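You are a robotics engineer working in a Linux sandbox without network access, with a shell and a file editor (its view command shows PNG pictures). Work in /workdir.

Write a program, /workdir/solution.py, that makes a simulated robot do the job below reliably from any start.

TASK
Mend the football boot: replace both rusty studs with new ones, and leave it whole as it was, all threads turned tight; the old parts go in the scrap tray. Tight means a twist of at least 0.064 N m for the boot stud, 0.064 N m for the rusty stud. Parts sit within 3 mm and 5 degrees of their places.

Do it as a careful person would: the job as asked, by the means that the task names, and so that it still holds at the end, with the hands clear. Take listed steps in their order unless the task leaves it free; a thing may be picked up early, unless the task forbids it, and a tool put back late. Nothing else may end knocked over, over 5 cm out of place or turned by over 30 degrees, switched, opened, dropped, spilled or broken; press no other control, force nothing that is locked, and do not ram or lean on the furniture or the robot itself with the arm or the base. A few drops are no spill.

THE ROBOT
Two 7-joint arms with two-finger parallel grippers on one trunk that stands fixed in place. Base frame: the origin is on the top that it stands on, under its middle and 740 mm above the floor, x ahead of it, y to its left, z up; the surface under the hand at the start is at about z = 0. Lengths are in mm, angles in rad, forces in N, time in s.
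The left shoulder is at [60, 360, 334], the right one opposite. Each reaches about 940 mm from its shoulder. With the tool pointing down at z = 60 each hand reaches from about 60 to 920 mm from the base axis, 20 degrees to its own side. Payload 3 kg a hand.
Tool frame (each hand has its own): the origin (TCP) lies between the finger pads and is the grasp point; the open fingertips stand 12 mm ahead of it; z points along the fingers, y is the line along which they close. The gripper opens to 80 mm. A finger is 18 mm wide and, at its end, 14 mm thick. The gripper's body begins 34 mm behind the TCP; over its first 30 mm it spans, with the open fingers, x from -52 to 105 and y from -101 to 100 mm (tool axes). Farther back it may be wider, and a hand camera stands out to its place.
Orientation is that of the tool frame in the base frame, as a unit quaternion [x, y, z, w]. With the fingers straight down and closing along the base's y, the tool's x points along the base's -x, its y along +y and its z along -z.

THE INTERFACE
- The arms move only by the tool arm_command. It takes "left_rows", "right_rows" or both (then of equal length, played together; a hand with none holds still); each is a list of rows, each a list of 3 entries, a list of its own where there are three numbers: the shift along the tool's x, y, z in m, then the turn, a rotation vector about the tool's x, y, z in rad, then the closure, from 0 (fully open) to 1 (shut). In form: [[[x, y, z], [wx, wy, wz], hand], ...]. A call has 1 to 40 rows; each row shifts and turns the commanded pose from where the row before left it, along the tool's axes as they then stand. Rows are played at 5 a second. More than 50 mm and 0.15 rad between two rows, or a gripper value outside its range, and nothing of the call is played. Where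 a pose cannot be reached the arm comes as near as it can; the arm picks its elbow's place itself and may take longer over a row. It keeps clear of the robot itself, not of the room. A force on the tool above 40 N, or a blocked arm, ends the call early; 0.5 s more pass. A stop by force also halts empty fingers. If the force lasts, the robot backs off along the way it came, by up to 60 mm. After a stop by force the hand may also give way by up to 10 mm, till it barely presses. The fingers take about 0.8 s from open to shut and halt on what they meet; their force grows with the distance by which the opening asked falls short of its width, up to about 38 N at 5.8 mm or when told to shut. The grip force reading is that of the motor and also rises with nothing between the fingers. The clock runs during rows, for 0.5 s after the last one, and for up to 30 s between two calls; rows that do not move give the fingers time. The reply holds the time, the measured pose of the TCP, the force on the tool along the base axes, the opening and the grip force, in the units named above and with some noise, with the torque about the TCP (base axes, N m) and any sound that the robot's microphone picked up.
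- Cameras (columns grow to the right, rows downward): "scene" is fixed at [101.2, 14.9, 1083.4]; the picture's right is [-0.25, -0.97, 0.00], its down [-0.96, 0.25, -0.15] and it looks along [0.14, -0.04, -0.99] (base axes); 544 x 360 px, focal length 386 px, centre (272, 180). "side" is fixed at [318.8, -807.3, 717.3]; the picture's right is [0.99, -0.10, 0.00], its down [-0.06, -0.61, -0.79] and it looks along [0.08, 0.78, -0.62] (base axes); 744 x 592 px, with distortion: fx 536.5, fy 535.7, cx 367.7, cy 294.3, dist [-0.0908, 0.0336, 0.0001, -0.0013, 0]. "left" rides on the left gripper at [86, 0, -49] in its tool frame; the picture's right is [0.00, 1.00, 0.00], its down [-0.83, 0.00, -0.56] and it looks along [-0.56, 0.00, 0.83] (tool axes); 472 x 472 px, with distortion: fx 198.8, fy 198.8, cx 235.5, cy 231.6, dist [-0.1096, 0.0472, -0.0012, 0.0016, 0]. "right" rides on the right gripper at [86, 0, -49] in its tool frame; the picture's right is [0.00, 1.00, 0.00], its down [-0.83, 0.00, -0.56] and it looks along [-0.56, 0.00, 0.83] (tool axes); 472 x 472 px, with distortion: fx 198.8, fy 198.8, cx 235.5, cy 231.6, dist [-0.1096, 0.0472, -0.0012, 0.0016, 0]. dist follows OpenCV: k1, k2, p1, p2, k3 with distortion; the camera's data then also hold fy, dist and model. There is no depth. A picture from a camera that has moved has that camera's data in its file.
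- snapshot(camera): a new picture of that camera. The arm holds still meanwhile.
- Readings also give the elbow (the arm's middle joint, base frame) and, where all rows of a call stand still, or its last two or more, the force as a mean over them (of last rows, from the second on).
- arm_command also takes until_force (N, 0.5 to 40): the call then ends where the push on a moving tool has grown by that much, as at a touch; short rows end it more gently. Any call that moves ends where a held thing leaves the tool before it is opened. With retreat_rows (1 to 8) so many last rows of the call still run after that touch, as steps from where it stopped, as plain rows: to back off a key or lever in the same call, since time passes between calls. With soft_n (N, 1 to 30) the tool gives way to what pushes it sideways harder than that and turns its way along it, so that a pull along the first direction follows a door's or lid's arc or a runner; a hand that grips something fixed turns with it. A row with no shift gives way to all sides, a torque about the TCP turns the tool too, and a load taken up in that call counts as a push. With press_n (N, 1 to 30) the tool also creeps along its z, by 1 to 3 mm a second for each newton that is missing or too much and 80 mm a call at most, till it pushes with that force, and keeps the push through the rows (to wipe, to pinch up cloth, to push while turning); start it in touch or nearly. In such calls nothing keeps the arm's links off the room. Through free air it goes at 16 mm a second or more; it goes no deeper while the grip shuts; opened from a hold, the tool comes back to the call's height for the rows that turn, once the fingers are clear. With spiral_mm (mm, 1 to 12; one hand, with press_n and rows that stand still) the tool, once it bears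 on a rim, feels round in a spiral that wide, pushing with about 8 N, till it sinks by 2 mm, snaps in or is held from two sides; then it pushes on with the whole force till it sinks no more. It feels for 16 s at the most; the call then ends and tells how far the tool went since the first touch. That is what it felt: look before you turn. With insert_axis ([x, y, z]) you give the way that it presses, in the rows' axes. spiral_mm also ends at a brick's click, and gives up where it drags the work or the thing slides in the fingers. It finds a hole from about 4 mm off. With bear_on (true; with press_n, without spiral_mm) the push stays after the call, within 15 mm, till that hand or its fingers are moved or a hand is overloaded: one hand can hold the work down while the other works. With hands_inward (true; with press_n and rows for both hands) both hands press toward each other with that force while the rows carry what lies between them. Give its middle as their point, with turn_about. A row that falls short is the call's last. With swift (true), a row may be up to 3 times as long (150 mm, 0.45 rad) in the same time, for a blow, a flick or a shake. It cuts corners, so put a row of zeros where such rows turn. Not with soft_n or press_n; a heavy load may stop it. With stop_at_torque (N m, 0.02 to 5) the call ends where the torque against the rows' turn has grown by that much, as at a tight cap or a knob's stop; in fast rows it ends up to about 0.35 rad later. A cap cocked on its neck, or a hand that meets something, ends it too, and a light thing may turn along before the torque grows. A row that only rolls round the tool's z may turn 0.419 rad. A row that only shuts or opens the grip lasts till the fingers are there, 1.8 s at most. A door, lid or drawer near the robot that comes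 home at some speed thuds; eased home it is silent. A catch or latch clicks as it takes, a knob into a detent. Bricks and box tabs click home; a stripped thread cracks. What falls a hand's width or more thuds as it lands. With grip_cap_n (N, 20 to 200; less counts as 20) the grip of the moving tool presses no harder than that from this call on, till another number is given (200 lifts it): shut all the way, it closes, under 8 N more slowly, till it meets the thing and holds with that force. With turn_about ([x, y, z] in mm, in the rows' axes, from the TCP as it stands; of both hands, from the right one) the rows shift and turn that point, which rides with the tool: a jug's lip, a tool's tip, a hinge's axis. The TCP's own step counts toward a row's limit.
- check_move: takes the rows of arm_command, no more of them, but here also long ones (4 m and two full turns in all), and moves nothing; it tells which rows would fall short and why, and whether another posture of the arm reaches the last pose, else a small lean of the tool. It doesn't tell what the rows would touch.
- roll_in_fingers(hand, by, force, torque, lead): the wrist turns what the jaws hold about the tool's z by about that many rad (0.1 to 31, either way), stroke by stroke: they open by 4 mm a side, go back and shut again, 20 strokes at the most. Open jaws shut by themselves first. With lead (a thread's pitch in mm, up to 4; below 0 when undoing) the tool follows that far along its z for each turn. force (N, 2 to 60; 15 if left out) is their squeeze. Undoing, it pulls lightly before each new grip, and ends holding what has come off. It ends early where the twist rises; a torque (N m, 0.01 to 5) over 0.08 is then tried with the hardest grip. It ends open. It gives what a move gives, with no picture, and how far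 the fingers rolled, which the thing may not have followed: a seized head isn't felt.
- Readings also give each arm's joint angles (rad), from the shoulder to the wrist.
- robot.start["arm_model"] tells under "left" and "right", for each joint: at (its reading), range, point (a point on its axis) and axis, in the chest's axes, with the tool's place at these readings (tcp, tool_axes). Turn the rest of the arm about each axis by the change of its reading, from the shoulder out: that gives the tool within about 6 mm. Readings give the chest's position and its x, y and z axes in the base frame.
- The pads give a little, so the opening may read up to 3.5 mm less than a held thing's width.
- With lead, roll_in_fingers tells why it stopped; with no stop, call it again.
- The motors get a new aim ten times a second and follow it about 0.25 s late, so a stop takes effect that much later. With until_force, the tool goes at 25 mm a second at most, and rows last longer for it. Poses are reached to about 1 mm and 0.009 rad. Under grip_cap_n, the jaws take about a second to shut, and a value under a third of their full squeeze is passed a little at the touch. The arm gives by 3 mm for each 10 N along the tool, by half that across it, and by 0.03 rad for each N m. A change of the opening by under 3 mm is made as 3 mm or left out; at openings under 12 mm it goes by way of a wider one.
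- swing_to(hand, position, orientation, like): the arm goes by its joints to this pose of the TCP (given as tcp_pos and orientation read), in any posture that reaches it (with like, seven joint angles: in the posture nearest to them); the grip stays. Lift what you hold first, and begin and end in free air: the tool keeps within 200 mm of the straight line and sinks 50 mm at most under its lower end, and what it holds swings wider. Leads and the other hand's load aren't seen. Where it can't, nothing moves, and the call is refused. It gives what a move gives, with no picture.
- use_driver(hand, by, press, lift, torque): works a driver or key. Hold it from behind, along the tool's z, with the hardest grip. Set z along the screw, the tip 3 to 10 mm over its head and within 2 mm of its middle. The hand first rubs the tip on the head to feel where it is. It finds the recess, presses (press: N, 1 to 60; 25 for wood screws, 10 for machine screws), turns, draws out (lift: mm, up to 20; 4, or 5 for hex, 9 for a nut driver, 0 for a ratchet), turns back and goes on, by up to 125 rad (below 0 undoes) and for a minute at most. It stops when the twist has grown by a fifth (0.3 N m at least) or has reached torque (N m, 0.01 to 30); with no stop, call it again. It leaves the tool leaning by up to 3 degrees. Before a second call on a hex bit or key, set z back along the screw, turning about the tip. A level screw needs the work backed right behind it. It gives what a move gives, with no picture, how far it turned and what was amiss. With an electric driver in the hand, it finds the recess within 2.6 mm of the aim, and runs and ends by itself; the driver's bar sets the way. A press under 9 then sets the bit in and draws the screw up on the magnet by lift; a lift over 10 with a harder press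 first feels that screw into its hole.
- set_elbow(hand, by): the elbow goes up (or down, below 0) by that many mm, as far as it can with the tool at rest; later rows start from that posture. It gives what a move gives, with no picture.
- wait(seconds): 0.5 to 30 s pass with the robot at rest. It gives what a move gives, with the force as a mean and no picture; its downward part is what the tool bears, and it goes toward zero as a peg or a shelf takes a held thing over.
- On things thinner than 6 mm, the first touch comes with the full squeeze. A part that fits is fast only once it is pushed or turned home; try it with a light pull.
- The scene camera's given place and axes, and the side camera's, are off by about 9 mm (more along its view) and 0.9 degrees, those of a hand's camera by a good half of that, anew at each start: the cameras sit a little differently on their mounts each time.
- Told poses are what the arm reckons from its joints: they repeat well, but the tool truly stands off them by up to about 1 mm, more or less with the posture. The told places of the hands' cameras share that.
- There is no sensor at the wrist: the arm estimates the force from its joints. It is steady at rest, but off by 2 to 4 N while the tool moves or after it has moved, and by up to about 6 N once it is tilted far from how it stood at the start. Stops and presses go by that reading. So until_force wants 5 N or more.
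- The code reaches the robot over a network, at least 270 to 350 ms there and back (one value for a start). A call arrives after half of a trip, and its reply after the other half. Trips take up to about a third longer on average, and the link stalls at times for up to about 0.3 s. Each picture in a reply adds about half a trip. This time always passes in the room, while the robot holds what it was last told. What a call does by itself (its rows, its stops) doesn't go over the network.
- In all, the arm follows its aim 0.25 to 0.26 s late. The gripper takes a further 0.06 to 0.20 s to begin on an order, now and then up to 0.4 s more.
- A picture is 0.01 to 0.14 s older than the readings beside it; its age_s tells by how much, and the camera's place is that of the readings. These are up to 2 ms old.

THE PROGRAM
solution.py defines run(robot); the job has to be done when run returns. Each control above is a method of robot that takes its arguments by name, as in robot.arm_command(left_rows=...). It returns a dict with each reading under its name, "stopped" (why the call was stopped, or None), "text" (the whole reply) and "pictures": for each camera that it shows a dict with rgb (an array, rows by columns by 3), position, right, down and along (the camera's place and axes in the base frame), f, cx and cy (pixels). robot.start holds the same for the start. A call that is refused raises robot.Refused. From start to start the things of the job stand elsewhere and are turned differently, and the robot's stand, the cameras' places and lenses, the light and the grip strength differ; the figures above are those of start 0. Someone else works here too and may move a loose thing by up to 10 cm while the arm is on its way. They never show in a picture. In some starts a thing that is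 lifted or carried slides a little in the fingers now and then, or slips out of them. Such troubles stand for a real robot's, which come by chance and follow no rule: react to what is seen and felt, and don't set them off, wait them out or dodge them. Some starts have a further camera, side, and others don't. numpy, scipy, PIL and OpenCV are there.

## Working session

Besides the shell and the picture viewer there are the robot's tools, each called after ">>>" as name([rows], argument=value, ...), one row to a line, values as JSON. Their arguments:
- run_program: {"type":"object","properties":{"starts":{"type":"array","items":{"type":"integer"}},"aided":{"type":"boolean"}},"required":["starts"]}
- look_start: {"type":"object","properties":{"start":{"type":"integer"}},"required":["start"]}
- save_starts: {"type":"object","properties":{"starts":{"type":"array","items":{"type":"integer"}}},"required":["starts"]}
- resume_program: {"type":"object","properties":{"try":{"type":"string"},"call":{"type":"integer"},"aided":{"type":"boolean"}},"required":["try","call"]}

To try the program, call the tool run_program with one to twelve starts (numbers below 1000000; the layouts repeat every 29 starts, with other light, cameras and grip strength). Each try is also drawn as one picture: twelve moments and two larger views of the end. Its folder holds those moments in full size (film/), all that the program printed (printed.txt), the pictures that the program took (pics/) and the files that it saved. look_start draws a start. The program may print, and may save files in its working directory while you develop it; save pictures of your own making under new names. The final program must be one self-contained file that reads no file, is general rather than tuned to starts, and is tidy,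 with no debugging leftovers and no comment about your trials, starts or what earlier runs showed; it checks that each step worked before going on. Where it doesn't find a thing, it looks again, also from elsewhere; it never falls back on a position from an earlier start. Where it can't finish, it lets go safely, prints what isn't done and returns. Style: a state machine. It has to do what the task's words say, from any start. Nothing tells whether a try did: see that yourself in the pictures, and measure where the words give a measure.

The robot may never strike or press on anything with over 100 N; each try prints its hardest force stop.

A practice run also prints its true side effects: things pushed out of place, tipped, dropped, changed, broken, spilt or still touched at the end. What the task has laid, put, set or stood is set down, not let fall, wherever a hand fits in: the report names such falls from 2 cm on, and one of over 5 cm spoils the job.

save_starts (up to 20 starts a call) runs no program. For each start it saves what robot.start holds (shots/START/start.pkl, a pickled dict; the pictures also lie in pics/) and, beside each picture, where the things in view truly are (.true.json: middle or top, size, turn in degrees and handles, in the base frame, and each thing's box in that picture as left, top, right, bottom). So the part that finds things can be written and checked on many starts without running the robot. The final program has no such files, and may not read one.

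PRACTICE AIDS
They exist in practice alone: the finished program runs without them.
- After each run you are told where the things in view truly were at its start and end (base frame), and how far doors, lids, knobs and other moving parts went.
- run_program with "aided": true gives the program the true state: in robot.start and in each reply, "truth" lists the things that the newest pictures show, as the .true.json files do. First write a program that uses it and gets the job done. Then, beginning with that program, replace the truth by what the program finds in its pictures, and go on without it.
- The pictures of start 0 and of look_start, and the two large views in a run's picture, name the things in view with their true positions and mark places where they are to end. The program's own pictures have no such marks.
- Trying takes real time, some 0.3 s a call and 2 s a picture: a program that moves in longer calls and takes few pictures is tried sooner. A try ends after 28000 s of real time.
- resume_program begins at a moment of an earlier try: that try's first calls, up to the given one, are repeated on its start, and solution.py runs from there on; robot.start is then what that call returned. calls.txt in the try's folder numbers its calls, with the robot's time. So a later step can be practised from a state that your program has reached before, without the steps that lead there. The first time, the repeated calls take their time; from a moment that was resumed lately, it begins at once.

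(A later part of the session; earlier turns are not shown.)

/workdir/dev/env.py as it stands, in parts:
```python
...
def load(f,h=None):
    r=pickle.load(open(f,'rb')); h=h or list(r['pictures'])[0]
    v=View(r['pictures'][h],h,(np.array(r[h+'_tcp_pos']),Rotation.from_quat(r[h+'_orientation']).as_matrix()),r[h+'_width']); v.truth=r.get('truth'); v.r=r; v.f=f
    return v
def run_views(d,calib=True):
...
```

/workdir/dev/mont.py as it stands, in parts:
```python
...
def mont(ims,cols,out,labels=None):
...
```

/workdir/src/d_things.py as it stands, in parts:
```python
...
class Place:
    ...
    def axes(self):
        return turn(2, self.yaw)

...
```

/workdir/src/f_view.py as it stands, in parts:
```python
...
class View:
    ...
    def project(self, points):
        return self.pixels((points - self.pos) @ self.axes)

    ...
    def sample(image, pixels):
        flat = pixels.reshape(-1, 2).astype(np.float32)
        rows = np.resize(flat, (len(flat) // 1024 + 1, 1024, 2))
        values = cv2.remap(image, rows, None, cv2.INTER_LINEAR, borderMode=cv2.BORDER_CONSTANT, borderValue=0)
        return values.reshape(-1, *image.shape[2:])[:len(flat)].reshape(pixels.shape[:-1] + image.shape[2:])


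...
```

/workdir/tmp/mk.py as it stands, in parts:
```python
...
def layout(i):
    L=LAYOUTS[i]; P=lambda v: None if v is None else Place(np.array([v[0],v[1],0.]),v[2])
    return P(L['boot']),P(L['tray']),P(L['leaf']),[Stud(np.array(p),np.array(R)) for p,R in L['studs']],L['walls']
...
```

```bash
cd /workdir; cat src/e_body.py src/f_view.py dev/log.py dev/env.py dev/layouts.py dev/b.sh
```

```text
# ---------------------------------------------------------------- moving

FULL_OPENING = 80.0
BRISK, CAREFUL, GENTLE = 12.0, 5.0, 2.0     # mm in a row


class Body:
    """The two arms: their latest readings, and the ways to move them."""

    def __init__(self, robot):
        self.robot, self.readings = robot, robot.start
        self.opening = {hand: self.width(hand) for hand in HANDS}
        self.way_back = {hand: [] for hand in HANDS}

    def order(self, control, **arguments):
        self.readings = getattr(self.robot, control)(**arguments)
        return self.readings["stopped"]

    def pose(self, hand):
        return (np.array(self.readings[hand + "_tcp_pos"], float),
                Rotation.from_quat(self.readings[hand + "_orientation"]).as_matrix())

    def q(self, hand):
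        return np.array(self.readings[hand + "_joint angles"], float)

    def width(self, hand):
        return self.readings[hand + "_width"]

    def play(self, hand, steps, **options):
        """Plays (shift, turn) steps with the present opening; tells why they were stopped, if they were."""
        closure = float(np.clip(1 - self.opening[hand] / FULL_OPENING, 0, 1))
        rows = [[(np.array(shift) / 1000).tolist(), np.array(twist, float).tolist(), closure] for shift, twist in steps]
        for first in range(0, len(rows), 40):
            stopped = self.order("arm_command", **{hand + "_rows": rows[first:first + 40]}, **options)
            if stopped:
                return stopped
        return None

    def grip(self, hand, opening, **options):
        self.opening[hand] = opening
        self.play(hand, [STILL], **options)
        return self.width(hand)

    def glide(self, hand, poses, pace, **options):
        """Goes through the poses on straight lines."""
        pos, rot = self.pose(hand)
        steps = []
        for to_pos, to_rot in poses:
            twist = Rotation.from_matrix(rot.T @ to_rot).as_rotvec()
            count = int(max(norm(to_pos - pos), 120 * norm(twist)) / pace) + 1
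            for i in range(count):
                axes = rot @ Rotation.from_rotvec(twist * i / count).as_matrix()
                steps.append(((to_pos - pos) @ axes / count, twist / count))
            pos, rot = to_pos, to_rot
        return self.play(hand, steps, **options)

    def feel_along(self, hand, poses, pace=CAREFUL, force=10):
        """Goes through the poses unless something is in the way; tells whether it got to the end.
        A stop counts as a touch once it comes again at the same place."""
        poses, last_stop = list(poses), None
        for _ in range(8):
            if not self.glide(hand, poses, pace, until_force=force):
                break
            here = self.pose(hand)[0]
            if last_stop is not None and norm(here - last_stop) < 2:
                break
            last_stop = here
            while len(poses) > 1 and norm(poses[1][0] - here) < norm(poses[1][0] - poses[0][0]) + 2:
                poses.pop(0)
        return norm(self.pose(hand)[0] - poses[-1][0]) < 2.5

    def swing(self, room, q, opening):
        """Takes the arm to a posture through free air; tells whether it got there. A refused swing is halved."""
        hand = room.hand
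        if np.abs(q - self.q(hand)).max() < 0.02:
            return True
        vias = route(room, self.q(hand), q, opening)
        while vias:
            pos, rot = tool_pose(hand, vias[0])
            try:
                stopped = self.order("swing_to", hand=hand, position=pos.tolist(), like=vias[0].tolist(),
                                     orientation=Rotation.from_matrix(rot).as_quat().tolist())
            except self.robot.Refused:
                if np.abs(vias[0] - self.q(hand)).max() < 0.3 or len(vias) > 12:
                    return False
                vias.insert(0, (vias[0] + self.q(hand)) / 2)
                continue
            if stopped or np.abs(vias.pop(0) - self.q(hand)).max() > 0.6:
                return False
        return vias is not None

    def back_out(self, hand):
        """Leaves the way it came."""
        here = self.pose(hand)[0]
        path, self.way_back[hand] = self.way_back[hand], []
        if path:
            nearest = int(np.argmin([norm(pos - here) for pos, _ in path]))
            if not self.feel_along(hand, path[min(nearest + 1, len(path) - 1):], force=15):
                raise Trouble(f"the {hand} hand is caught on something")

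    def go_near(self, goals, prisms, hands=HANDS, short=2):
        """Takes one of the hands to the best goal that it can reach, but for the last few steps."""
        for hand in HANDS:
            self.back_out(hand)
        for approach in ways_to(goals, prisms, hands, {hand: self.q(hand) for hand in HANDS}):
            hand, opening = approach.room.hand, approach.goal.opening
            other = other_hand(hand)
            if not self.swing(Room(other, prisms, self.q(hand)), approach.room.other_q, self.width(other)):
                continue
            if self.opening[hand] > 0 and abs(self.opening[hand] - opening) > 1:
                self.grip(hand, opening)
            if not self.swing(approach.room, approach.q, opening):
                continue
            path = approach.path[:max(len(approach.path) - short, 1)]
            self.way_back[hand] = approach.path[::-1]
            if len(path) == 1 or self.feel_along(hand, path[1:]):
                return hand, approach
            self.back_out(hand)
        raise Trouble("there is no way to get there")
# ---------------------------------------------------------------- pictures

def blurred(image, sigma):
    return cv2.GaussianBlur(image.astype(np.float32), (0, 0), sigma)


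def best_of(score, start, spans, rounds=4, count=600):
    """Climbs to a peak of the score, which takes many rows of parameters at once."""
    random = np.random.default_rng(0)
    best, spans = np.array(start, float), np.array(spans, float)
    for _ in range(rounds):
        trials = np.vstack([best, best + random.uniform(-1, 1, (count, len(best))) * spans])
        scores = score(trials)
        best, spans = trials[scores.argmax()], spans / 2
    return best, scores.max()


def bench_colour(colour):
    """The commonest strong yellow: the measure against which all colours are taken."""
    yellow = colour[(np.abs(colour[..., 0] - 0.2) < 0.25) & (colour[..., 1] < -0.4) & (colour[..., 2] > 4.1)]
    middle = np.array([0.2, -0.8, 4.9], np.float32)
    for tolerance in (0.6, 0.2):
        alike = yellow[norm(yellow[:, :2] - middle[:2]) < tolerance]
        if len(alike) > 300:
            middle = np.median(alike, 0)
    return middle


class View:
    """A hand camera's picture, with the pose and the opening of the hand."""

    def __init__(self, picture, hand, pose, width):
        self.picture, self.hand, self.pose, self.width = picture, hand, pose, width
        self.remount(np.zeros(4))
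        rgb = picture["rgb"].astype(np.float32)
        logs = np.log(blurred(rgb, 0.7) + 6)
        colour = np.dstack([logs[..., 0] - logs[..., 1], logs[..., 2] - logs[..., 1],
                            blurred(np.log(rgb.mean(2) + 12), 0.6)])
        self.colour = colour - bench_colour(colour)
        self.red, self.blue, self.light = cv2.split(self.colour)

    def remount(self, mount):
        """Takes the camera to sit off its told place by a shift along its own axes and a roll."""
        axes = np.column_stack([self.picture[name] for name in ("right", "down", "along")])
        self.pos, self.axes = self.picture["position"] + axes @ mount[:3], axes @ turn(2, mount[3])

    def pixels(self, seen):
        """Columns and rows of points given in the camera's axes; they lie outside the picture if not in view."""
        k1, k2, p1, p2, k3 = self.picture.get("dist", np.zeros(5))
        depth = np.maximum(seen[..., 2], 1e-3)
        x, y = np.clip(seen[..., 0] / depth, -2, 2), np.clip(seen[..., 1] / depth, -2, 2)
        r2 = x * x + y * y
        gain = 1 + r2 * (k1 + r2 * (k2 + r2 * k3))
        x, y = x * gain + 2 * p1 * x * y + p2 * (r2 + 2 * x * x), y * gain + 2 * p2 * x * y + p1 * (r2 + 2 * y * y)
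        f = self.picture["f"]
        return np.stack([x * f + self.picture["cx"], y * self.picture.get("fy", f) + self.picture["cy"]], -1)

    def project(self, points):
        return self.pixels((points - self.pos) @ self.axes)

    @staticmethod
    def sample(image, pixels):
        flat = pixels.reshape(-1, 2).astype(np.float32)
        rows = np.resize(flat, (len(flat) // 1024 + 1, 1024, 2))
        values = cv2.remap(image, rows, None, cv2.INTER_LINEAR, borderMode=cv2.BORDER_CONSTANT, borderValue=0)
        return values.reshape(-1, *image.shape[2:])[:len(flat)].reshape(pixels.shape[:-1] + image.shape[2:])


def pad_edges(width, reach):
    """Pairs of points just on and just off the black finger pads, in the tool frame."""
    front, back, thick = TIP_AHEAD, -2.9, 9.2
    edges = ([(FINGER_HALF, y, front, 0.5, 0, 0.8) for y in np.linspace(2.5, 7.5, 7)]
             + [(-FINGER_HALF, y, back, -0.5, 0, -0.8) for y in np.linspace(2.5, 7, 7)]
             + [(FINGER_HALF, thick, z, 0, 1, 0) for z in np.linspace(-1, 9, 7)]
             + [(x, thick - 0.9, back, 0, 1, 0) for x in (-6, -3, 0, 3)])
    edges = np.array(edges, float) + [0, width / 2, 0, 0, 0, 0]
    edges = np.vstack([edges, edges * [1, -1, 1, 1, -1, 1]])
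    return np.array([edges[:, :3] - reach * edges[:, 3:], edges[:, :3] + reach * edges[:, 3:]])


def find_mount(views):
    """How a hand's camera really sits, told by where its pictures show the finger pads."""
    def contrast(mounts, reach):
        total = 0
        for view in views:
            view.remount(np.zeros(4))
            pos, rot = view.pose
            seen = (pos + pad_edges(view.width, reach).reshape(-1, 3) @ rot.T - view.pos) @ view.axes
            seen = (seen - mounts[:, None, :3]) @ turn(2, mounts[:, 3])
            on, off = np.split(view.sample(view.light, view.pixels(seen)), 2, 1)
            total = total + np.sqrt(np.clip(off - on, 0, 1.5) + 0.05).mean(1) - 0.3 * (on.mean(1) + 1)
        return total / len(views)

    shifts = grid(np.arange(-14, 15), np.arange(-14, 15), np.arange(-20, 21, 2), (0,))
    mount = shifts[contrast(shifts, 1.5).argmax()]
    return best_of(lambda mounts: contrast(mounts, 0.6), mount, (1.2, 1.2, 2.5, 0.025), rounds=5)

# ======== dev logging
import pickle, time
np.set_printoptions(precision=2, suppress=True, linewidth=200)
class Logged:
    def __init__(s, robot):
        s.r=robot; s.start=robot.start; s.Refused=robot.Refused; s.n=0; s.last=robot.start; s.truth=robot.start.get('truth'); s.quiet=False
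    def __getattr__(s, name):
        def f(**k):
            s.n+=1
            try: r=getattr(s.r,name)(**k)
            except s.Refused as e:
                print(f'[{s.n}] {name} REFUSED',str(e)[:200]); raise
            if name=='snapshot':
                s.truth=r.get('truth')
                pickle.dump({**{a:b for a,b in s.last.items() if a!='arm_model'},**r},open(f's{s.n:03d}.pkl','wb'))
                print(f'[{s.n}] snap',k['camera']); return r
            if name=='check_move': return r
            s.last=r
            h=k.get('hand') or ('left' if 'left_rows' in k else 'right')
            extra=[l for l in r['text'].split('\n') if l.strip() and not l.startswith(('left_','chest','right_','left j','right j','time'))]
            opt={a:b for a,b in k.items() if a not in('hand','left_rows','right_rows','position','orientation','like')}
            n=len(k.get(h+'_rows',[])) or ''
            dq='dq %.2f'%np.abs(np.array(k['like'])-r[h+'_joint angles']).max() if 'like' in k else ''
            if not s.quiet or extra: print(f'[{s.n}] t{r["time"]:.0f} {name[:5]} {h[0]} {n} {opt or ""} ->',r[h+'_tcp_pos'],'w',r[h+'_width'],'F',r[h+'_force'],dq,*extra)
            return r
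        return f
def true_studs(truth):
    out=[]
    for t in truth:
        if 'stud' in t['name']:
            R=turn(2,np.radians(t['yaw']))@turn(0,np.radians(t['tilt']))
            out.append(Stud(np.array(t['centre'],float)-R[:,2]*6.5,R,t['name']=='rusty stud'))
    return out
def show(robot,near,rad=40):
    print('   truth',[(t['name'][:5],t['centre'],t['yaw'],t['tilt'],t['foot_top_z']) for t in robot.truth if 'stud' in t['name'] and norm(np.array(t['centre'])-near)<rad])
def held(robot,b,h):
    p,R=b.pose(h)
    for s in true_studs(robot.truth):
        if norm(s.pos-p)<28: print('   in tool: base',(s.pos-p)@R,'axis',s.axis@R,'x',s.rot[:,0]@R,'world',s.pos,s.axis)
import glob,os,sys
os.chdir('/workdir')
exec(''.join(open(f).read() for f in sorted(glob.glob('src/[a-y]_*.py'))+['dev/log.py']))
sys.path.insert(0,'/workdir/dev'); from mont import mont
exec(open('dev/layouts.py').read())
def load(f,h=None):
    r=pickle.load(open(f,'rb')); h=h or list(r['pictures'])[0]
    v=View(r['pictures'][h],h,(np.array(r[h+'_tcp_pos']),Rotation.from_quat(r[h+'_orientation']).as_matrix()),r[h+'_width']); v.truth=r.get('truth'); v.r=r; v.f=f
    return v
def run_views(d,calib=True):
    V=[load(f) for f in sorted(glob.glob(d+'/s[0-9]*.pkl'))]
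    if os.path.exists(d+'/tags.pkl'):
        i,tags=pickle.load(open(d+'/tags.pkl','rb'))
        for v in V: v.tag=tags.get(int(v.f[-7:-4]),''); v.layout=i
    if calib:
        for h in HANDS:
            vs=[v for v in V if v.hand==h]
            if not vs: continue
            m,s=find_mount(vs[:3])
            for v in vs: v.remount(m); v.mount=m
    return V
def crop(v,X,half=40,s=4,pts=None,lines=None):
    u=v.project(np.asarray(X,float)); x0,y0=int(u[0])-half,int(u[1])-half
    M=np.array([[s,0,-x0*s+(s-1)/2],[0,s,-y0*s+(s-1)/2]],float)
    im=cv2.warpAffine(np.ascontiguousarray(v.picture['rgb'][:,:,::-1]),M,(2*half*s,2*half*s),flags=cv2.INTER_CUBIC)
    for P,c in (pts or []):
        for p in np.asarray(P).reshape(-1,2)*s+M[:,2]: cv2.circle(im,(int(round(p[0])),int(round(p[1]))),1,c,-1)
    return im

LAYOUTS={0: {'boot': [246.0, 0.0, 1.5707963267948966], 'tray': [201.0, 206.0, -2.91469985083053], 'leaf': [555.0, -12.0, 0.0], 'studs': [([312.74, -394.05, 8.0], [[-0.4695, 0.0, -0.8829], [-0.8829, -0.0, 0.4695], [0.0, 1.0, 0.0]]), ([342.82, -357.26, 8.0], [[-0.809, 0.0, -0.5878], [-0.5878, -0.0, 0.809], [0.0, 1.0, 0.0]])], 'walls': [-54.0, 866.0, -690.0, 700.0]}, 1: {'boot': [196.0, 50.0, 1.5707963267948966], 'tray': [265.0, 351.0, -1.4835298641951802], 'leaf': [396.0, -75.0, 0.06981317007977318], 'studs': [([145.52, -179.55, 8.0], [[0.0698, -0.0, 0.9976], [0.9976, 0.0, -0.0698], [0.0, 1.0, 0.0]]), ([119.64, -70.94, 8.0], [[-0.9135, 0.0, -0.4067], [-0.4067, -0.0, 0.9135], [0.0, 1.0, 0.0]])], 'walls': [-104.0, 816.0, -640.0, 750.0]}, 2: {'boot': [246.0, 200.0, 1.5707963267948966], 'tray': [368.0, 431.0, -1.2740903539558606], 'leaf': [496.0, 142.0, 0.017453292519943295], 'studs': [([149.34, 159.51, 8.0], [[-0.9986, 0.0, -0.0523], [-0.0523, -0.0, 0.9986], [0.0, 1.0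, 0.0]]), ([160.32, 127.52, 8.0], [[0.6947, -0.0, 0.7193], [0.7193, 0.0, -0.6947], [0.0, 1.0, 0.0]])], 'walls': [-54.0, 866.0, -490.0, 900.0]}, 3: {'boot': [246.0, -100.0, 1.5707963267948966], 'tray': [278.0, 187.0, -0.9948376736367679], 'leaf': [514.0, -198.0, -0.3141592653589793], 'studs': [([180.06, -229.36, 8.0], [[0.4067, -0.0, 0.9135], [0.9135, 0.0, -0.4067], [0.0, 1.0, 0.0]]), ([372.12, -159.0, 8.0], [[0.6157, 0.0, -0.788], [-0.788, 0.0, -0.6157], [0.0, 1.0, 0.0]])], 'walls': [-54.0, 866.0, -790.0, 600.0]}, 4: {'boot': [246.0, 100.0, 1.5707963267948966], 'tray': [428.0, 312.0, -1.7453292519943295], 'leaf': [470.0, -6.0, -0.17453292519943295], 'studs': [([349.54, -88.68, 8.0], [[-0.1045, -0.0, 0.9945], [0.9945, -0.0, 0.1045], [0.0, 1.0, 0.0]]), ([231.17, -199.65, 8.0], [[0.6691, -0.0, 0.7431], [0.7431, 0.0, -0.6691], [0.0, 1.0, 0.0]])], 'walls': [-54.0, 866.0, -590.0, 800.0]}, 5: {'boot': [246.0, 0.0, 1.5707963267948966], 'tray': [248.0, 274.0, -1.3264502315156905], 'leaf': [475.0, 159.0, -0.24434609527920614], 'studs': [([126.02, -28.58, 8.0], [[0.9877, 0.0, -0.1564], [-0.1564, 0.0, -0.9877], [0.0, 1.0, 0.0]]), ([134.37, -106.61, 8.0], [[0.829, -0.0, 0.5592], [0.5592, 0.0, -0.829], [0.0, 1.0, 0.0]])], 'walls': [-54.0, 866.0, -690.0, 700.0]}, 6: {'boot': [196.0, 0.0, 1.5707963267948966], 'tray': [350.0, 258.0, -1.5533430342749532], 'leaf': [432.0, 96.0, -0.05235987755982989], 'studs': [([241.81, 84.91, 20.0], [[0.6018, -0.0, 0.7986], [0.7986, 0.0, -0.6018], [0.0, 1.0, 0.0]]), ([360.85, -271.69, 8.0], [[-0.8746, -0.0, 0.4848], [0.4848, -0.0, 0.8746], [0.0, 1.0, 0.0]])], 'walls': [-104.0, 816.0, -690.0, 700.0]}, 7: {'boot': [246.0, 0.0, 1.5707963267948966], 'tray': [229.0, 250.0, -0.8552113334772214], 'leaf': [563.0, 66.0, -0.10471975511965978], 'studs': [([327.88, 26.0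, 8.0], [[0.6157, -0.0, 0.788], [0.788, 0.0, -0.6157], [0.0, 1.0, 0.0]]), ([235.15, -259.31, 8.0], [[0.8746, 0.0, -0.4848], [-0.4848, 0.0, -0.8746], [0.0, 1.0, 0.0]])], 'walls': [-54.0, 866.0, -690.0, 700.0]}, 8: {'boot': [246.0, -100.0, 1.5707963267948966], 'tray': [430.0, 169.0, -1.5184364492350666], 'leaf': [596.0, -79.0, 0.03490658503988659], 'studs': [([393.44, -247.9, 8.0], [[-0.1392, 0.0, -0.9903], [-0.9903, -0.0, 0.1392], [0.0, 1.0, 0.0]]), ([112.54, -114.68, 8.0], [[-0.1045, -0.0, 0.9945], [0.9945, -0.0, 0.1045], [0.0, 1.0, 0.0]])], 'walls': [-54.0, 866.0, -790.0, 600.0]}, 9: {'boot': [246.0, 0.0, 1.5707963267948966], 'tray': [211.0, 280.0, -2.129301687433082], 'leaf': [487.0, 16.0, 0.22689280275926285], 'studs': [([157.76, -48.38, 8.0], [[-0.9816, -0.0, 0.1908], [0.1908, -0.0, 0.9816], [0.0, 1.0, 0.0]]), ([297.61, -195.63, 8.0], [[-0.5592, -0.0, 0.829], [0.829, -0.0, 0.5592], [0.0, 1.0, 0.0]])], 'walls': [-54.0, 866.0, -690.0, 700.0]}, 10: {'boot': [246.0, 0.0, 1.5707963267948966], 'tray': [317.0, 323.0, -2.129301687433082], 'leaf': [571.0, 56.0, -0.29670597283903605], 'studs': [([223.81, -350.91, 8.0], [[-0.6018, -0.0, 0.7986], [0.7986, -0.0, 0.6018], [0.0, 1.0, 0.0]]), ([334.32, -193.48, 8.0], [[0.6947, -0.0, 0.7193], [0.7193, 0.0, -0.6947], [0.0, 1.0, 0.0]])], 'walls': [-54.0, 866.0, -690.0, 700.0]}, 11: {'boot': [246.0, 0.0, 1.5707963267948966], 'tray': [316.0, 326.0, -1.3962634015954636], 'leaf': [519.0, 108.0, 0.17453292519943295], 'studs': [([334.02, -201.58, 8.0], [[0.9877, 0.0, -0.1564], [-0.1564, 0.0, -0.9877], [0.0, 1.0, 0.0]]), ([386.0, -282.88, 8.0], [[0.788, -0.0, 0.6157], [0.6157, 0.0, -0.788], [0.0, 1.0, 0.0]])], 'walls': [-54.0, 866.0, -690.0, 700.0]}, 12: {'boot': [246.0, -100.0, 1.5707963267948966], 'tray': [287.0, 218.0, -2.2165681500327987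], 'leaf': [454.0, -186.0, -0.03490658503988659], 'studs': [([312.09, -215.05, 8.0], [[-0.7771, 0.0, -0.6293], [-0.6293, -0.0, 0.7771], [0.0, 1.0, 0.0]]), ([170.28, -156.68, 8.0], [[-0.2588, 0.0, -0.9659], [-0.9659, -0.0, 0.2588], [0.0, 1.0, 0.0]])], 'walls': [-54.0, 866.0, -790.0, 600.0]}, 13: {'boot': [246.0, 0.0, 1.5707963267948966], 'tray': [262.0, 337.0, -0.9948376736367679], 'leaf': [505.0, 4.0, 0.22689280275926285], 'studs': [([237.43, -334.69, 8.0], [[0.9703, -0.0, 0.2419], [0.2419, 0.0, -0.9703], [0.0, 1.0, 0.0]]), ([142.13, -69.6, 8.0], [[0.9848, 0.0, -0.1736], [-0.1736, 0.0, -0.9848], [0.0, 1.0, 0.0]])], 'walls': [-54.0, 866.0, -690.0, 700.0]}, 14: {'boot': [246.0, -50.0, 1.5707963267948966], 'tray': [284.0, 266.0, -1.7453292519943295], 'leaf': [574.0, 16.0, -0.3141592653589793], 'studs': [([219.39, -213.37, 8.0], [[0.5592, 0.0, -0.829], [-0.829, 0.0, -0.5592], [0.0, 1.0, 0.0]]), ([398.46, -289.67, 8.0], [[0.9744, 0.0, -0.225], [-0.225, 0.0, -0.9744], [0.0, 1.0, 0.0]])], 'walls': [-54.0, 866.0, -740.0, 650.0]}, 15: {'boot': [246.0, 100.0, 1.5707963267948966], 'tray': [327.0, 338.0, -1.6580627893946132], 'leaf': [459.0, 31.0, 0.15707963267948966], 'studs': [([366.37, -258.61, 8.0], [[0.829, -0.0, 0.5592], [0.5592, 0.0, -0.829], [0.0, 1.0, 0.0]]), ([180.05, -98.74, 8.0], [[-0.8829, 0.0, -0.4695], [-0.4695, -0.0, 0.8829], [0.0, 1.0, 0.0]])], 'walls': [-54.0, 866.0, -590.0, 800.0]}, 16: {'boot': [254.0, 0.0, -1.5707963267948966], 'tray': [349.0, -210.0, 0.2617993877991494], 'leaf': None, 'studs': [([221.03, 141.57, 8.0], [[-0.3746, 0.0, -0.9272], [-0.9272, -0.0, 0.3746], [0.0, 1.0, 0.0]]), ([288.48, 166.45, 8.0], [[0.0698, 0.0, -0.9976], [-0.9976, 0.0, -0.0698], [0.0, 1.0, 0.0]])], 'walls': [-366.0, 554.0, -700.0, 690.0]}, 17: {'boot': [246.0, 50.0, 1.5707963267948966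], 'tray': [361.0, 249.0, -1.7976891295541595], 'leaf': [574.0, 86.0, 0.0], 'studs': [([329.82, 42.98, 8.0], [[0.766, -0.0, 0.6428], [0.6428, 0.0, -0.766], [0.0, 1.0, 0.0]]), ([275.11, -130.5, 8.0], [[-0.9998, 0.0, -0.0175], [-0.0175, -0.0, 0.9998], [0.0, 1.0, 0.0]])], 'walls': [-54.0, 866.0, -640.0, 750.0]}, 18: {'boot': [246.0, 0.0, 1.5707963267948966], 'tray': [413.0, 308.0, -1.0122909661567112], 'leaf': [520.0, 5.0, 0.06981317007977318], 'studs': [([341.75, -46.21, 8.0], [[0.2756, -0.0, 0.9613], [0.9613, 0.0, -0.2756], [0.0, 1.0, 0.0]]), ([360.0, -202.5, 8.0], [[-1.0, 0.0, -0.0], [-0.0, -0.0, 1.0], [0.0, 1.0, 0.0]])], 'walls': [-54.0, 866.0, -690.0, 700.0]}, 19: {'boot': [246.0, 0.0, 1.5707963267948966], 'tray': [438.0, 266.0, -1.064650843716541], 'leaf': [489.0, -48.0, -0.19198621771937624], 'studs': [([367.36, 27.94, 8.0], [[0.9135, -0.0, 0.4067], [0.4067, 0.0, -0.9135], [0.0, 1.0, 0.0]]), ([149.85, -37.12, 8.0], [[-0.3256, -0.0, 0.9455], [0.9455, -0.0, 0.3256], [0.0, 1.0, 0.0]])], 'walls': [-54.0, 866.0, -690.0, 700.0]}, 20: {'boot': [246.0, -100.0, 1.5707963267948966], 'tray': [162.0, 103.0, 2.321287905152458], 'leaf': [461.0, -68.0, -0.17453292519943295], 'studs': [([383.87, -445.6, 8.0], [[0.9848, -0.0, 0.1736], [0.1736, 0.0, -0.9848], [0.0, 1.0, 0.0]]), ([371.34, -114.49, 8.0], [[-0.9986, 0.0, -0.0523], [-0.0523, -0.0, 0.9986], [0.0, 1.0, 0.0]])], 'walls': [-54.0, 866.0, -790.0, 600.0]}, 21: {'boot': [246.0, -200.0, 1.5707963267948966], 'tray': [245.0, 68.0, -1.361356816555577], 'leaf': None, 'studs': [([220.65, -488.83, 8.0], [[-0.7431, -0.0, 0.6691], [0.6691, -0.0, 0.7431], [0.0, 1.0, 0.0]]), ([152.32, -195.28, 8.0], [[-0.9659, -0.0, 0.2588], [0.2588, -0.0, 0.9659], [0.0, 1.0, 0.0]])], 'walls': [-54.0, 866.0, -890.0, 500.0]}, 22: {'boot': [246.0, 0.0, 1.5707963267948966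], 'tray': [399.0, 270.0, -1.0471975511965976], 'leaf': [568.0, 31.0, 0.10471975511965978], 'studs': [([308.54, -349.68, 8.0], [[-0.1045, -0.0, 0.9945], [0.9945, -0.0, 0.1045], [0.0, 1.0, 0.0]]), ([359.24, -345.38, 8.0], [[-0.9816, 0.0, -0.1908], [-0.1908, -0.0, 0.9816], [0.0, 1.0, 0.0]])], 'walls': [-54.0, 866.0, -690.0, 700.0]}, 23: {'boot': [246.0, 100.0, 1.5707963267948966], 'tray': [323.0, 336.0, -0.9250245035569946], 'leaf': [469.0, -1.0, 0.10471975511965978], 'studs': [([391.79, 10.95, 8.0], [[0.454, 0.0, -0.891], [-0.891, 0.0, -0.454], [0.0, 1.0, 0.0]]), ([205.57, -173.03, 8.0], [[-0.9272, -0.0, 0.3746], [0.3746, -0.0, 0.9272], [0.0, 1.0, 0.0]])], 'walls': [-54.0, 866.0, -590.0, 800.0]}, 24: {'boot': [246.0, -50.0, 1.5707963267948966], 'tray': [419.0, 170.0, -1.6231562043547265], 'leaf': [581.0, -96.0, -0.2617993877991494], 'studs': [([368.85, -142.69, 8.0], [[-0.8746, -0.0, 0.4848], [0.4848, -0.0, 0.8746], [0.0, 1.0, 0.0]]), ([315.36, -234.06, 8.0], [[0.9135, -0.0, 0.4067], [0.4067, 0.0, -0.9135], [0.0, 1.0, 0.0]])], 'walls': [-54.0, 866.0, -740.0, 650.0]}, 25: {'boot': [196.0, -50.0, 1.5707963267948966], 'tray': [268.0, 200.0, -1.4486232791552935], 'leaf': [408.0, 76.0, -0.2617993877991494], 'studs': [([175.97, -274.43, 8.0], [[-0.3746, -0.0, 0.9272], [0.9272, -0.0, 0.3746], [0.0, 1.0, 0.0]]), ([315.85, -196.84, 8.0], [[-0.8988, 0.0, -0.4384], [-0.4384, -0.0, 0.8988], [0.0, 1.0, 0.0]])], 'walls': [-104.0, 816.0, -740.0, 650.0]}, 26: {'boot': [146.0, -50.0, 1.5707963267948966], 'tray': [284.0, 259.0, -1.4835298641951802], 'leaf': [436.0, -83.0, 0.15707963267948966], 'studs': [([252.37, -201.61, 8.0], [[0.829, -0.0, 0.5592], [0.5592, 0.0, -0.829], [0.0, 1.0, 0.0]]), ([294.79, -329.25, 8.0], [[-0.9613, 0.0, -0.2756], [-0.2756, -0.0, 0.9613], [0.0, 1.0, 0.0]])], 'walls':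 [-154.0, 766.0, -740.0, 650.0]}, 27: {'boot': [246.0, 100.0, 1.5707963267948966], 'tray': [398.0, 37.0, 1.7278759594743862], 'leaf': [514.0, 37.0, -0.13962634015954636], 'studs': [([245.68, -181.46, 8.0], [[-0.9945, 0.0, -0.1045], [-0.1045, -0.0, 0.9945], [0.0, 1.0, 0.0]]), ([212.64, -189.94, 8.0], [[-0.9135, 0.0, -0.4067], [-0.4067, -0.0, 0.9135], [0.0, 1.0, 0.0]])], 'walls': [-54.0, 866.0, -590.0, 800.0]}, 28: {'boot': [246.0, 0.0, 1.5707963267948966], 'tray': [252.0, 303.0, -0.9599310885968813], 'leaf': [536.0, -135.0, 0.20943951023931956], 'studs': [([338.18, -26.02, 8.0], [[0.766, 0.0, -0.6428], [-0.6428, 0.0, -0.766], [0.0, 1.0, 0.0]]), ([387.0, -271.0, 19.5], [[0.8988, 0.4384, 0.0], [0.4384, -0.8988, -0.0], [0.0, 0.0, -1.0]])], 'walls': [-54.0, 866.0, -690.0, 700.0]}}
def layout_of(truth):
    best=None
    for i,L in LAYOUTS.items():
        pts=[np.array(s[0])+np.array(s[1])[:,2]*6.5 for s in L['studs']]+[np.array([*L['tray'][:2],4])]
        n=sum(any(norm(np.array(t.get('centre',t.get('top')))-p)<3 for t in truth) for p in pts)
        if best is None or n>best[0]: best=(n,i)
    return best[1]
def layout(i):
    L=LAYOUTS[i]; P=lambda v: None if v is None else Place(np.array([v[0],v[1],0.]),v[2])
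    return P(L['boot']),P(L['tray']),P(L['leaf']),[Stud(np.array(p),np.array(R)) for p,R in L['studs']],L['walls']
#!/bin/bash
# usage: b.sh files...   (concatenates into solution.py)
cd /workdir; cat "$@" > solution.py; python3 -c "import ast;ast.parse(open('solution.py').read())"; wc -l solution.py
```

View /workdir/start0/pics/000_side.png

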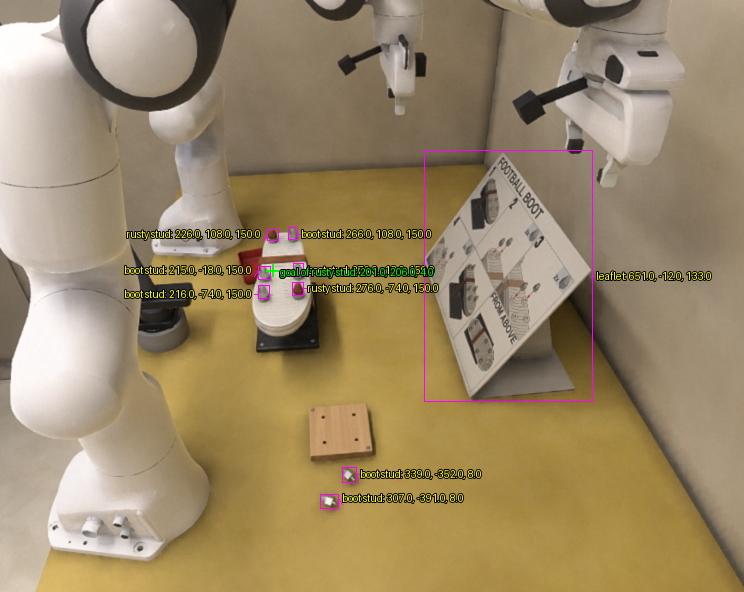

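```bash
cd /workdir; cat dev/e15.py; cat dev/mont.py; cat dev/truth.py; ls runs/019_start29; cat tmp/hard.py; python3 - <<'E'
import pickle
r=pickle.load(open('runs/019_start29/s004.pkl','rb')) if False else None
import glob
f=sorted(glob.glob('runs/019_start29/s*.pkl'))[0]
r=pickle.load(open(f,'rb'))
for t in r['truth']: print(t)
E
```

```text
def view_goals(x,y,z):
    return [Goal(np.array([x,y,z],float)-tool_axes(yaw,34)@CAMERA_AT,tool_axes(yaw,34),abs(yaw-np.pi)*.5,opening=80.,standoff=0) for yaw in YAWS[6:19:2]]
def run(robot):
    robot=Logged(robot); b=Body(robot); robot.quiet=True
    i=layout_of(robot.truth); boot,tray,leaf,studs,walls=layout(i); print('layout',i,b.q('left'),b.q('right'),b.pose('left')[0],b.pose('right')[0])
    unknown=[prism((170,2000),(-2000,2000),(0,265))]+wall_prisms(-330,760,-700,700)
    tags={}
    def snap(h,tag):
        robot.snapshot(camera=h); tags[robot.n]=tag; pickle.dump((i,tags),open('tags.pkl','wb'))
    for h,sg in(('right',-1),('left',1)):
        for k,(x,y) in enumerate(((340,260),(170,100),(450,60))):
            try: b.go_near(view_goals(x,sg*y,420),unknown,[h],short=0); snap(h,'survey%d'%k)
            except Trouble as e: print('survey',h,k,e)
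    pr=boot_prisms(boot)+tray_prisms(tray)+(leaflet_prisms(leaf) if leaf else [])+wall_prisms(*walls)+[post(boot.point(*x),10,163) for x in SEATS]
    pr2=pr+[prism((-2000,2000),(-2000,2000),(0,20))]
    for k,s in enumerate(studs):
        try: h,a=b.go_near(looks_at(s.middle+np.random.normal(0,4,3)*[1,1,0],pr+ROBOT_FIXED,(140,180,230,290)),pr2,short=0); snap(h,'stud%d'%k)
        except Trouble as e: print('stud',k,e)
    for k in (0,5):
        t=boot.point(*SEATS[k],152)
        try: h,a=b.go_near(looks_at(t+UP*15,pr+ROBOT_FIXED,(130,170)),pr,short=0); snap(h,'seat%d'%k)
        except Trouble as e: print('seat',k,e)
import sys,cv2,numpy as np,pickle
def mont(ims,cols,out,labels=None):
    h=max(i.shape[0] for i in ims); w=max(i.shape[1] for i in ims)
    rows=(len(ims)+cols-1)//cols
    M=np.zeros((rows*h,cols*w,3),np.uint8)
    for k,i in enumerate(ims):
        if i.ndim==2: i=cv2.cvtColor(i,cv2.COLOR_GRAY2BGR)
        y,x=k//cols*h,k%cols*w
        M[y:y+i.shape[0],x:x+i.shape[1]]=i
        if labels: cv2.putText(M,str(labels[k]),(x+3,y+14),0,0.45,(0,0,255),1)
    cv2.imwrite(out,M)
if __name__=='__main__':
    fs=sys.argv[3:]
    mont([cv2.imread(f) for f in fs],int(sys.argv[2]),sys.argv[1],[f.split('/')[-1][:-4] for f in fs])
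import json
def truth(i):
    T={}
    for f in glob.glob(f'shots/{i}/pics/*.true.json'):
        for t in json.load(open(f))['things']: T[(t['name'],tuple(t.get('centre',t.get('top'))))]=t
    T=list(T.values())
    r=np.array([t['centre'] for t in T if t['name']=='rusty stud'])
    fl=[t for t in T if t['name']=='rusty stud'][0]['yaw']>0
    heel=r[np.argmin(r[:,1])] if fl else r[np.argmax(r[:,1])]
    yaw=-np.pi/2 if fl else np.pi/2
    boot=Place(np.array([heel[0],heel[1],0])-turn(2,yaw)@[108,20,0],yaw)
    t=[t for t in T if t['name']=='scrap'][0]; tray=Place(np.array(t['top'])*[1,1,0],np.radians(t['yaw']))
    lf=[t for t in T if t['name']=='leaflet']; leaf=None
    if lf:
        y=np.radians(lf[0]['yaw']+90); leaf=Place(np.array(lf[0]['centre'])*[1,1,0]-heading(y)*96,y)
    studs=[s for s in true_studs(T) if s.pos[2]<100]
    c=boot.pos
    walls=(c[0]-620,c[0]+300,c[1]-700,c[1]+690) if fl else (c[0]-300,c[0]+620,c[1]-690,c[1]+700)
    return boot,tray,leaf,studs,r,walls
calls.txt
film
film.png
pics
printed.txt
s003.pkl
s006.pkl
s009.pkl
s013.pkl
s016.pkl
s019.pkl
s025.pkl
s028.pkl
s035.pkl
s038.pkl
solution.py
tags.pkl
exec(open('/workdir/dev/env.py').read()); exec(open('dev/truth.py').read())
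Room.NEEDED.update(hand=3.0,robot=11.0,arm=12.0)
rng=np.random.default_rng(0)
for arg in sys.argv[1:]:
    i,k=map(int,arg.split(':'))
    boot,tray,leaf,studs,rusty,walls=truth(i); s=studs[k]; floor=12 if s.pos[2]>19 else 0
    pr=boot_prisms(boot)+tray_prisms(tray)+(leaflet_prisms(leaf) if leaf else [])+wall_prisms(*walls)+[post(boot.point(*x),10,163) for x in SEATS]
    print(i,k,s.middle.round(),'rel',((s.middle-boot.pos)@boot.axes).round(),'head',np.degrees(bearing(s.axis)).round())
    for fam,(amax,xmax) in dict(centred=(0,4),aside=(26,6)).items():
      res=[]
      for h in HANDS:
        room=Room(h,pr,PARKED[0])
        N=6000; P=np.column_stack([rng.uniform(0,360,N),rng.uniform(-35,70,N),rng.uniform(-25,25,N),rng.uniform(-1,1,N)*amax,rng.uniform(-1,1,N)*xmax])
        op=32+2*amax*.92
        def ev(P):
            rot=np.array([tool_axes(np.radians(p[0]),p[1],p[2]) for p in P])
            pos=s.middle-6*rot[:,:,2]+P[:,3:4]*rot[:,:,1]+P[:,4:5]*rot[:,:,0]
            pos[:,2]=floor+1.2+np.array([tip_drop(r,op) for r in rot])
            hi=np.abs(rot[:,2,1])*(op+14)   # height of the upper finger
            return pos,rot,np.concatenate([room.tool_room(pos[j:j+500],rot[j:j+500],op) for j in range(0,len(P),500)])-np.maximum(hi-9,0)*3
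        pos,rot,r=ev(P)
        for it in range(3):
            top=P[np.argsort(-r)[:300]]; P=np.vstack([top,np.repeat(top,5,0)+rng.normal(0,1,(1500,5))*[4,3,2,3,2]]); P[:,3]=P[:,3].clip(-amax,amax); P[:,4]=P[:,4].clip(-xmax,xmax); pos,rot,r=ev(P)
        bestv=(-99,)
        for j in np.argsort(-r)[::6][:200]:
            if r[j]<bestv[0]: break
            q=postures(h,pos[j],rot[j]); q=q[joint_room(q)>0.06]
            if len(q):
                a=room.arm_room(q); v=min(r[j],a.max())
                if v>bestv[0]: bestv=(v,r[j],a.max(),P[j].round(),q[a.argmax()])
        print('  ',fam,h[0],'tool best %.1f'%r.max(),P[r.argmax()].round(),'| with arm',*[np.round(x,1) for x in bestv],flush=True)
{'name': 'boot stud', 'centre': [266.0, 108.0, 150.0], 'size': [18.0, 16.0, 25.0], 'yaw': -90.0, 'tilt': 0, 'foot_top_z': [137.0, 162.0]}
{'name': 'boot stud', 'centre': [307.0, -391.0, 8.0], 'size': [18.0, 16.0, 25.0], 'yaw': -118.0, 'tilt': 90, 'foot_top_z': [0.0, 16.0]}
{'name': 'boot stud', 'centre': [276.0, -18.0, 150.0], 'size': [18.0, 16.0, 25.0], 'yaw': -90.0, 'tilt': 0, 'foot_top_z': [137.0, 162.0]}
{'name': 'boot stud', 'centre': [215.0, -18.0, 150.0], 'size': [18.0, 16.0, 25.0], 'yaw': -90.0, 'tilt': 0, 'foot_top_z': [137.0, 162.0]}
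{'name': 'boot stud', 'centre': [339.0, -352.0, 8.0], 'size': [18.0, 16.0, 25.0], 'yaw': -144.0, 'tilt': 90, 'foot_top_z': [0.0, 16.0]}
{'name': 'boot stud', 'centre': [216.0, -74.0, 150.0], 'size': [18.0, 16.0, 25.0], 'yaw': -90.0, 'tilt': 0, 'foot_top_z': [137.0, 162.0]}
{'name': 'rusty stud', 'centre': [226.0, 108.0, 150.0], 'size': [18.0, 16.0, 25.0], 'yaw': -90.0, 'tilt': 0, 'foot_top_z': [137.0, 162.0]}
{'name': 'rusty stud', 'centre': [276.0, -74.0, 150.0], 'size': [18.0, 16.0, 25.0], 'yaw': -90.0, 'tilt': 0, 'foot_top_z': [137.0, 162.0]}
{'name': 'scrap', 'top': [201.0, 206.0, 4.0], 'size': [124.0, 94.0], 'yaw': -167.0}
{'name': 'leaflet', 'centre': [651.0, -12.0, 133.0], 'size': [420.0, 193.0, 265.0], 'yaw': -90.0, 'tilt': 0, 'foot_top_z': [0.0, 265.0]}
```

```bash
cd /workdir; cat > tmp/v1.py <<'E'
exec(open('/workdir/dev/env.py').read())
import sys
V=run_views(sys.argv[1])
mont([v.picture['rgb'][:,:,::-1] for v in V],4,'tmp/o.png',[v.tag+v.hand[0] for v in V])
for v in V: print(v.tag,v.hand,v.mount)
E
python3 tmp/v1.py runs/019_start32
```

```text
survey0 right [ 3.44 -0.81 12.2   0.  ]
survey1 right [ 3.44 -0.81 12.2   0.  ]
survey2 right [ 3.44 -0.81 12.2   0.  ]
survey0 left [-2.25 -1.23  5.88  0.01]
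survey1 left [-2.25 -1.23  5.88  0.01]
survey2 left [-2.25 -1.23  5.88  0.01]
stud0 left [-2.25 -1.23  5.88  0.01]
stud1 right [ 3.44 -0.81 12.2   0.  ]
seat0 right [ 3.44 -0.81 12.2   0.  ]
seat5 right [ 3.44 -0.81 12.2   0.  ]
```

View /workdir/tmp/o.png

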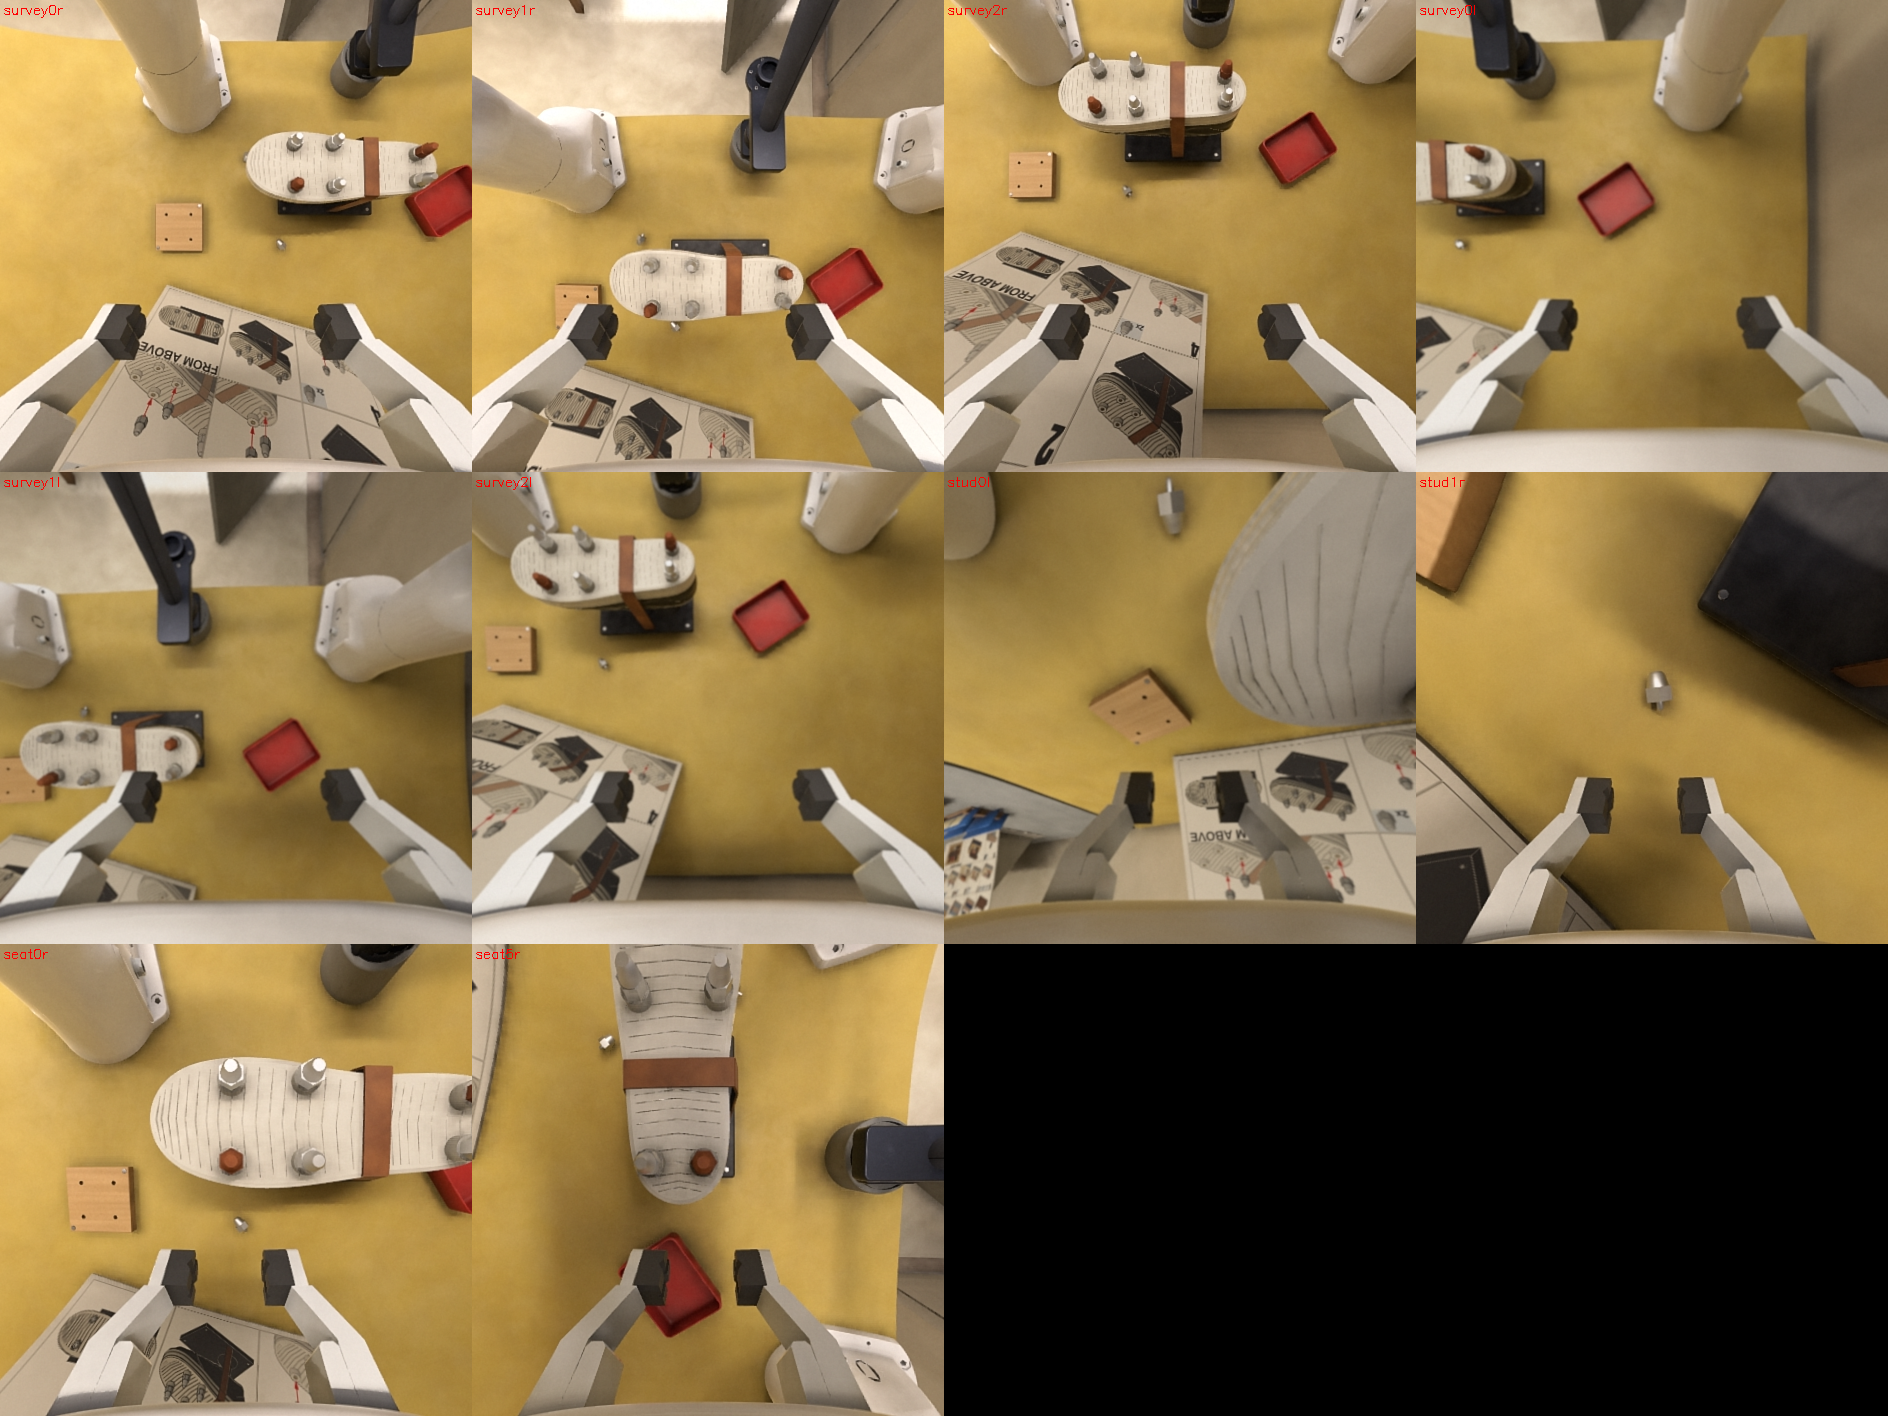

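```bash
cd /workdir; cat > tmp/v2.py <<'E'
exec(open('/workdir/dev/env.py').read())
ims=[]
for d in ('runs/019_start32','runs/019_start29','runs/019_start34'):
    V=run_views(d); boot=layout(V[0].layout)[0]
    for v in V:
        if v.tag in('seat0',) or (v.tag=='seat5' and d.endswith('32')):
            xs,ys=np.arange(-160,160,1/3),np.arange(-70,70,1/3)
            X,Y=np.meshgrid(xs,ys); P=boot.pos+np.dstack([X,Y,X*0+136])@boot.axes.T
            im=v.sample(np.ascontiguousarray(v.picture['rgb'][:,:,::-1]),v.project(P)).copy()
            for x in range(-140,141,20):
                for y in range(-60,61,20): cv2.circle(im,((x+160)*3,(y+70)*3),2 if (x or y) else 4,(255,0,0),-1)
            ims.append(im)
mont(ims,2,'tmp/o.png')
E
python3 tmp/v2.py
```

```text
(no output)
```

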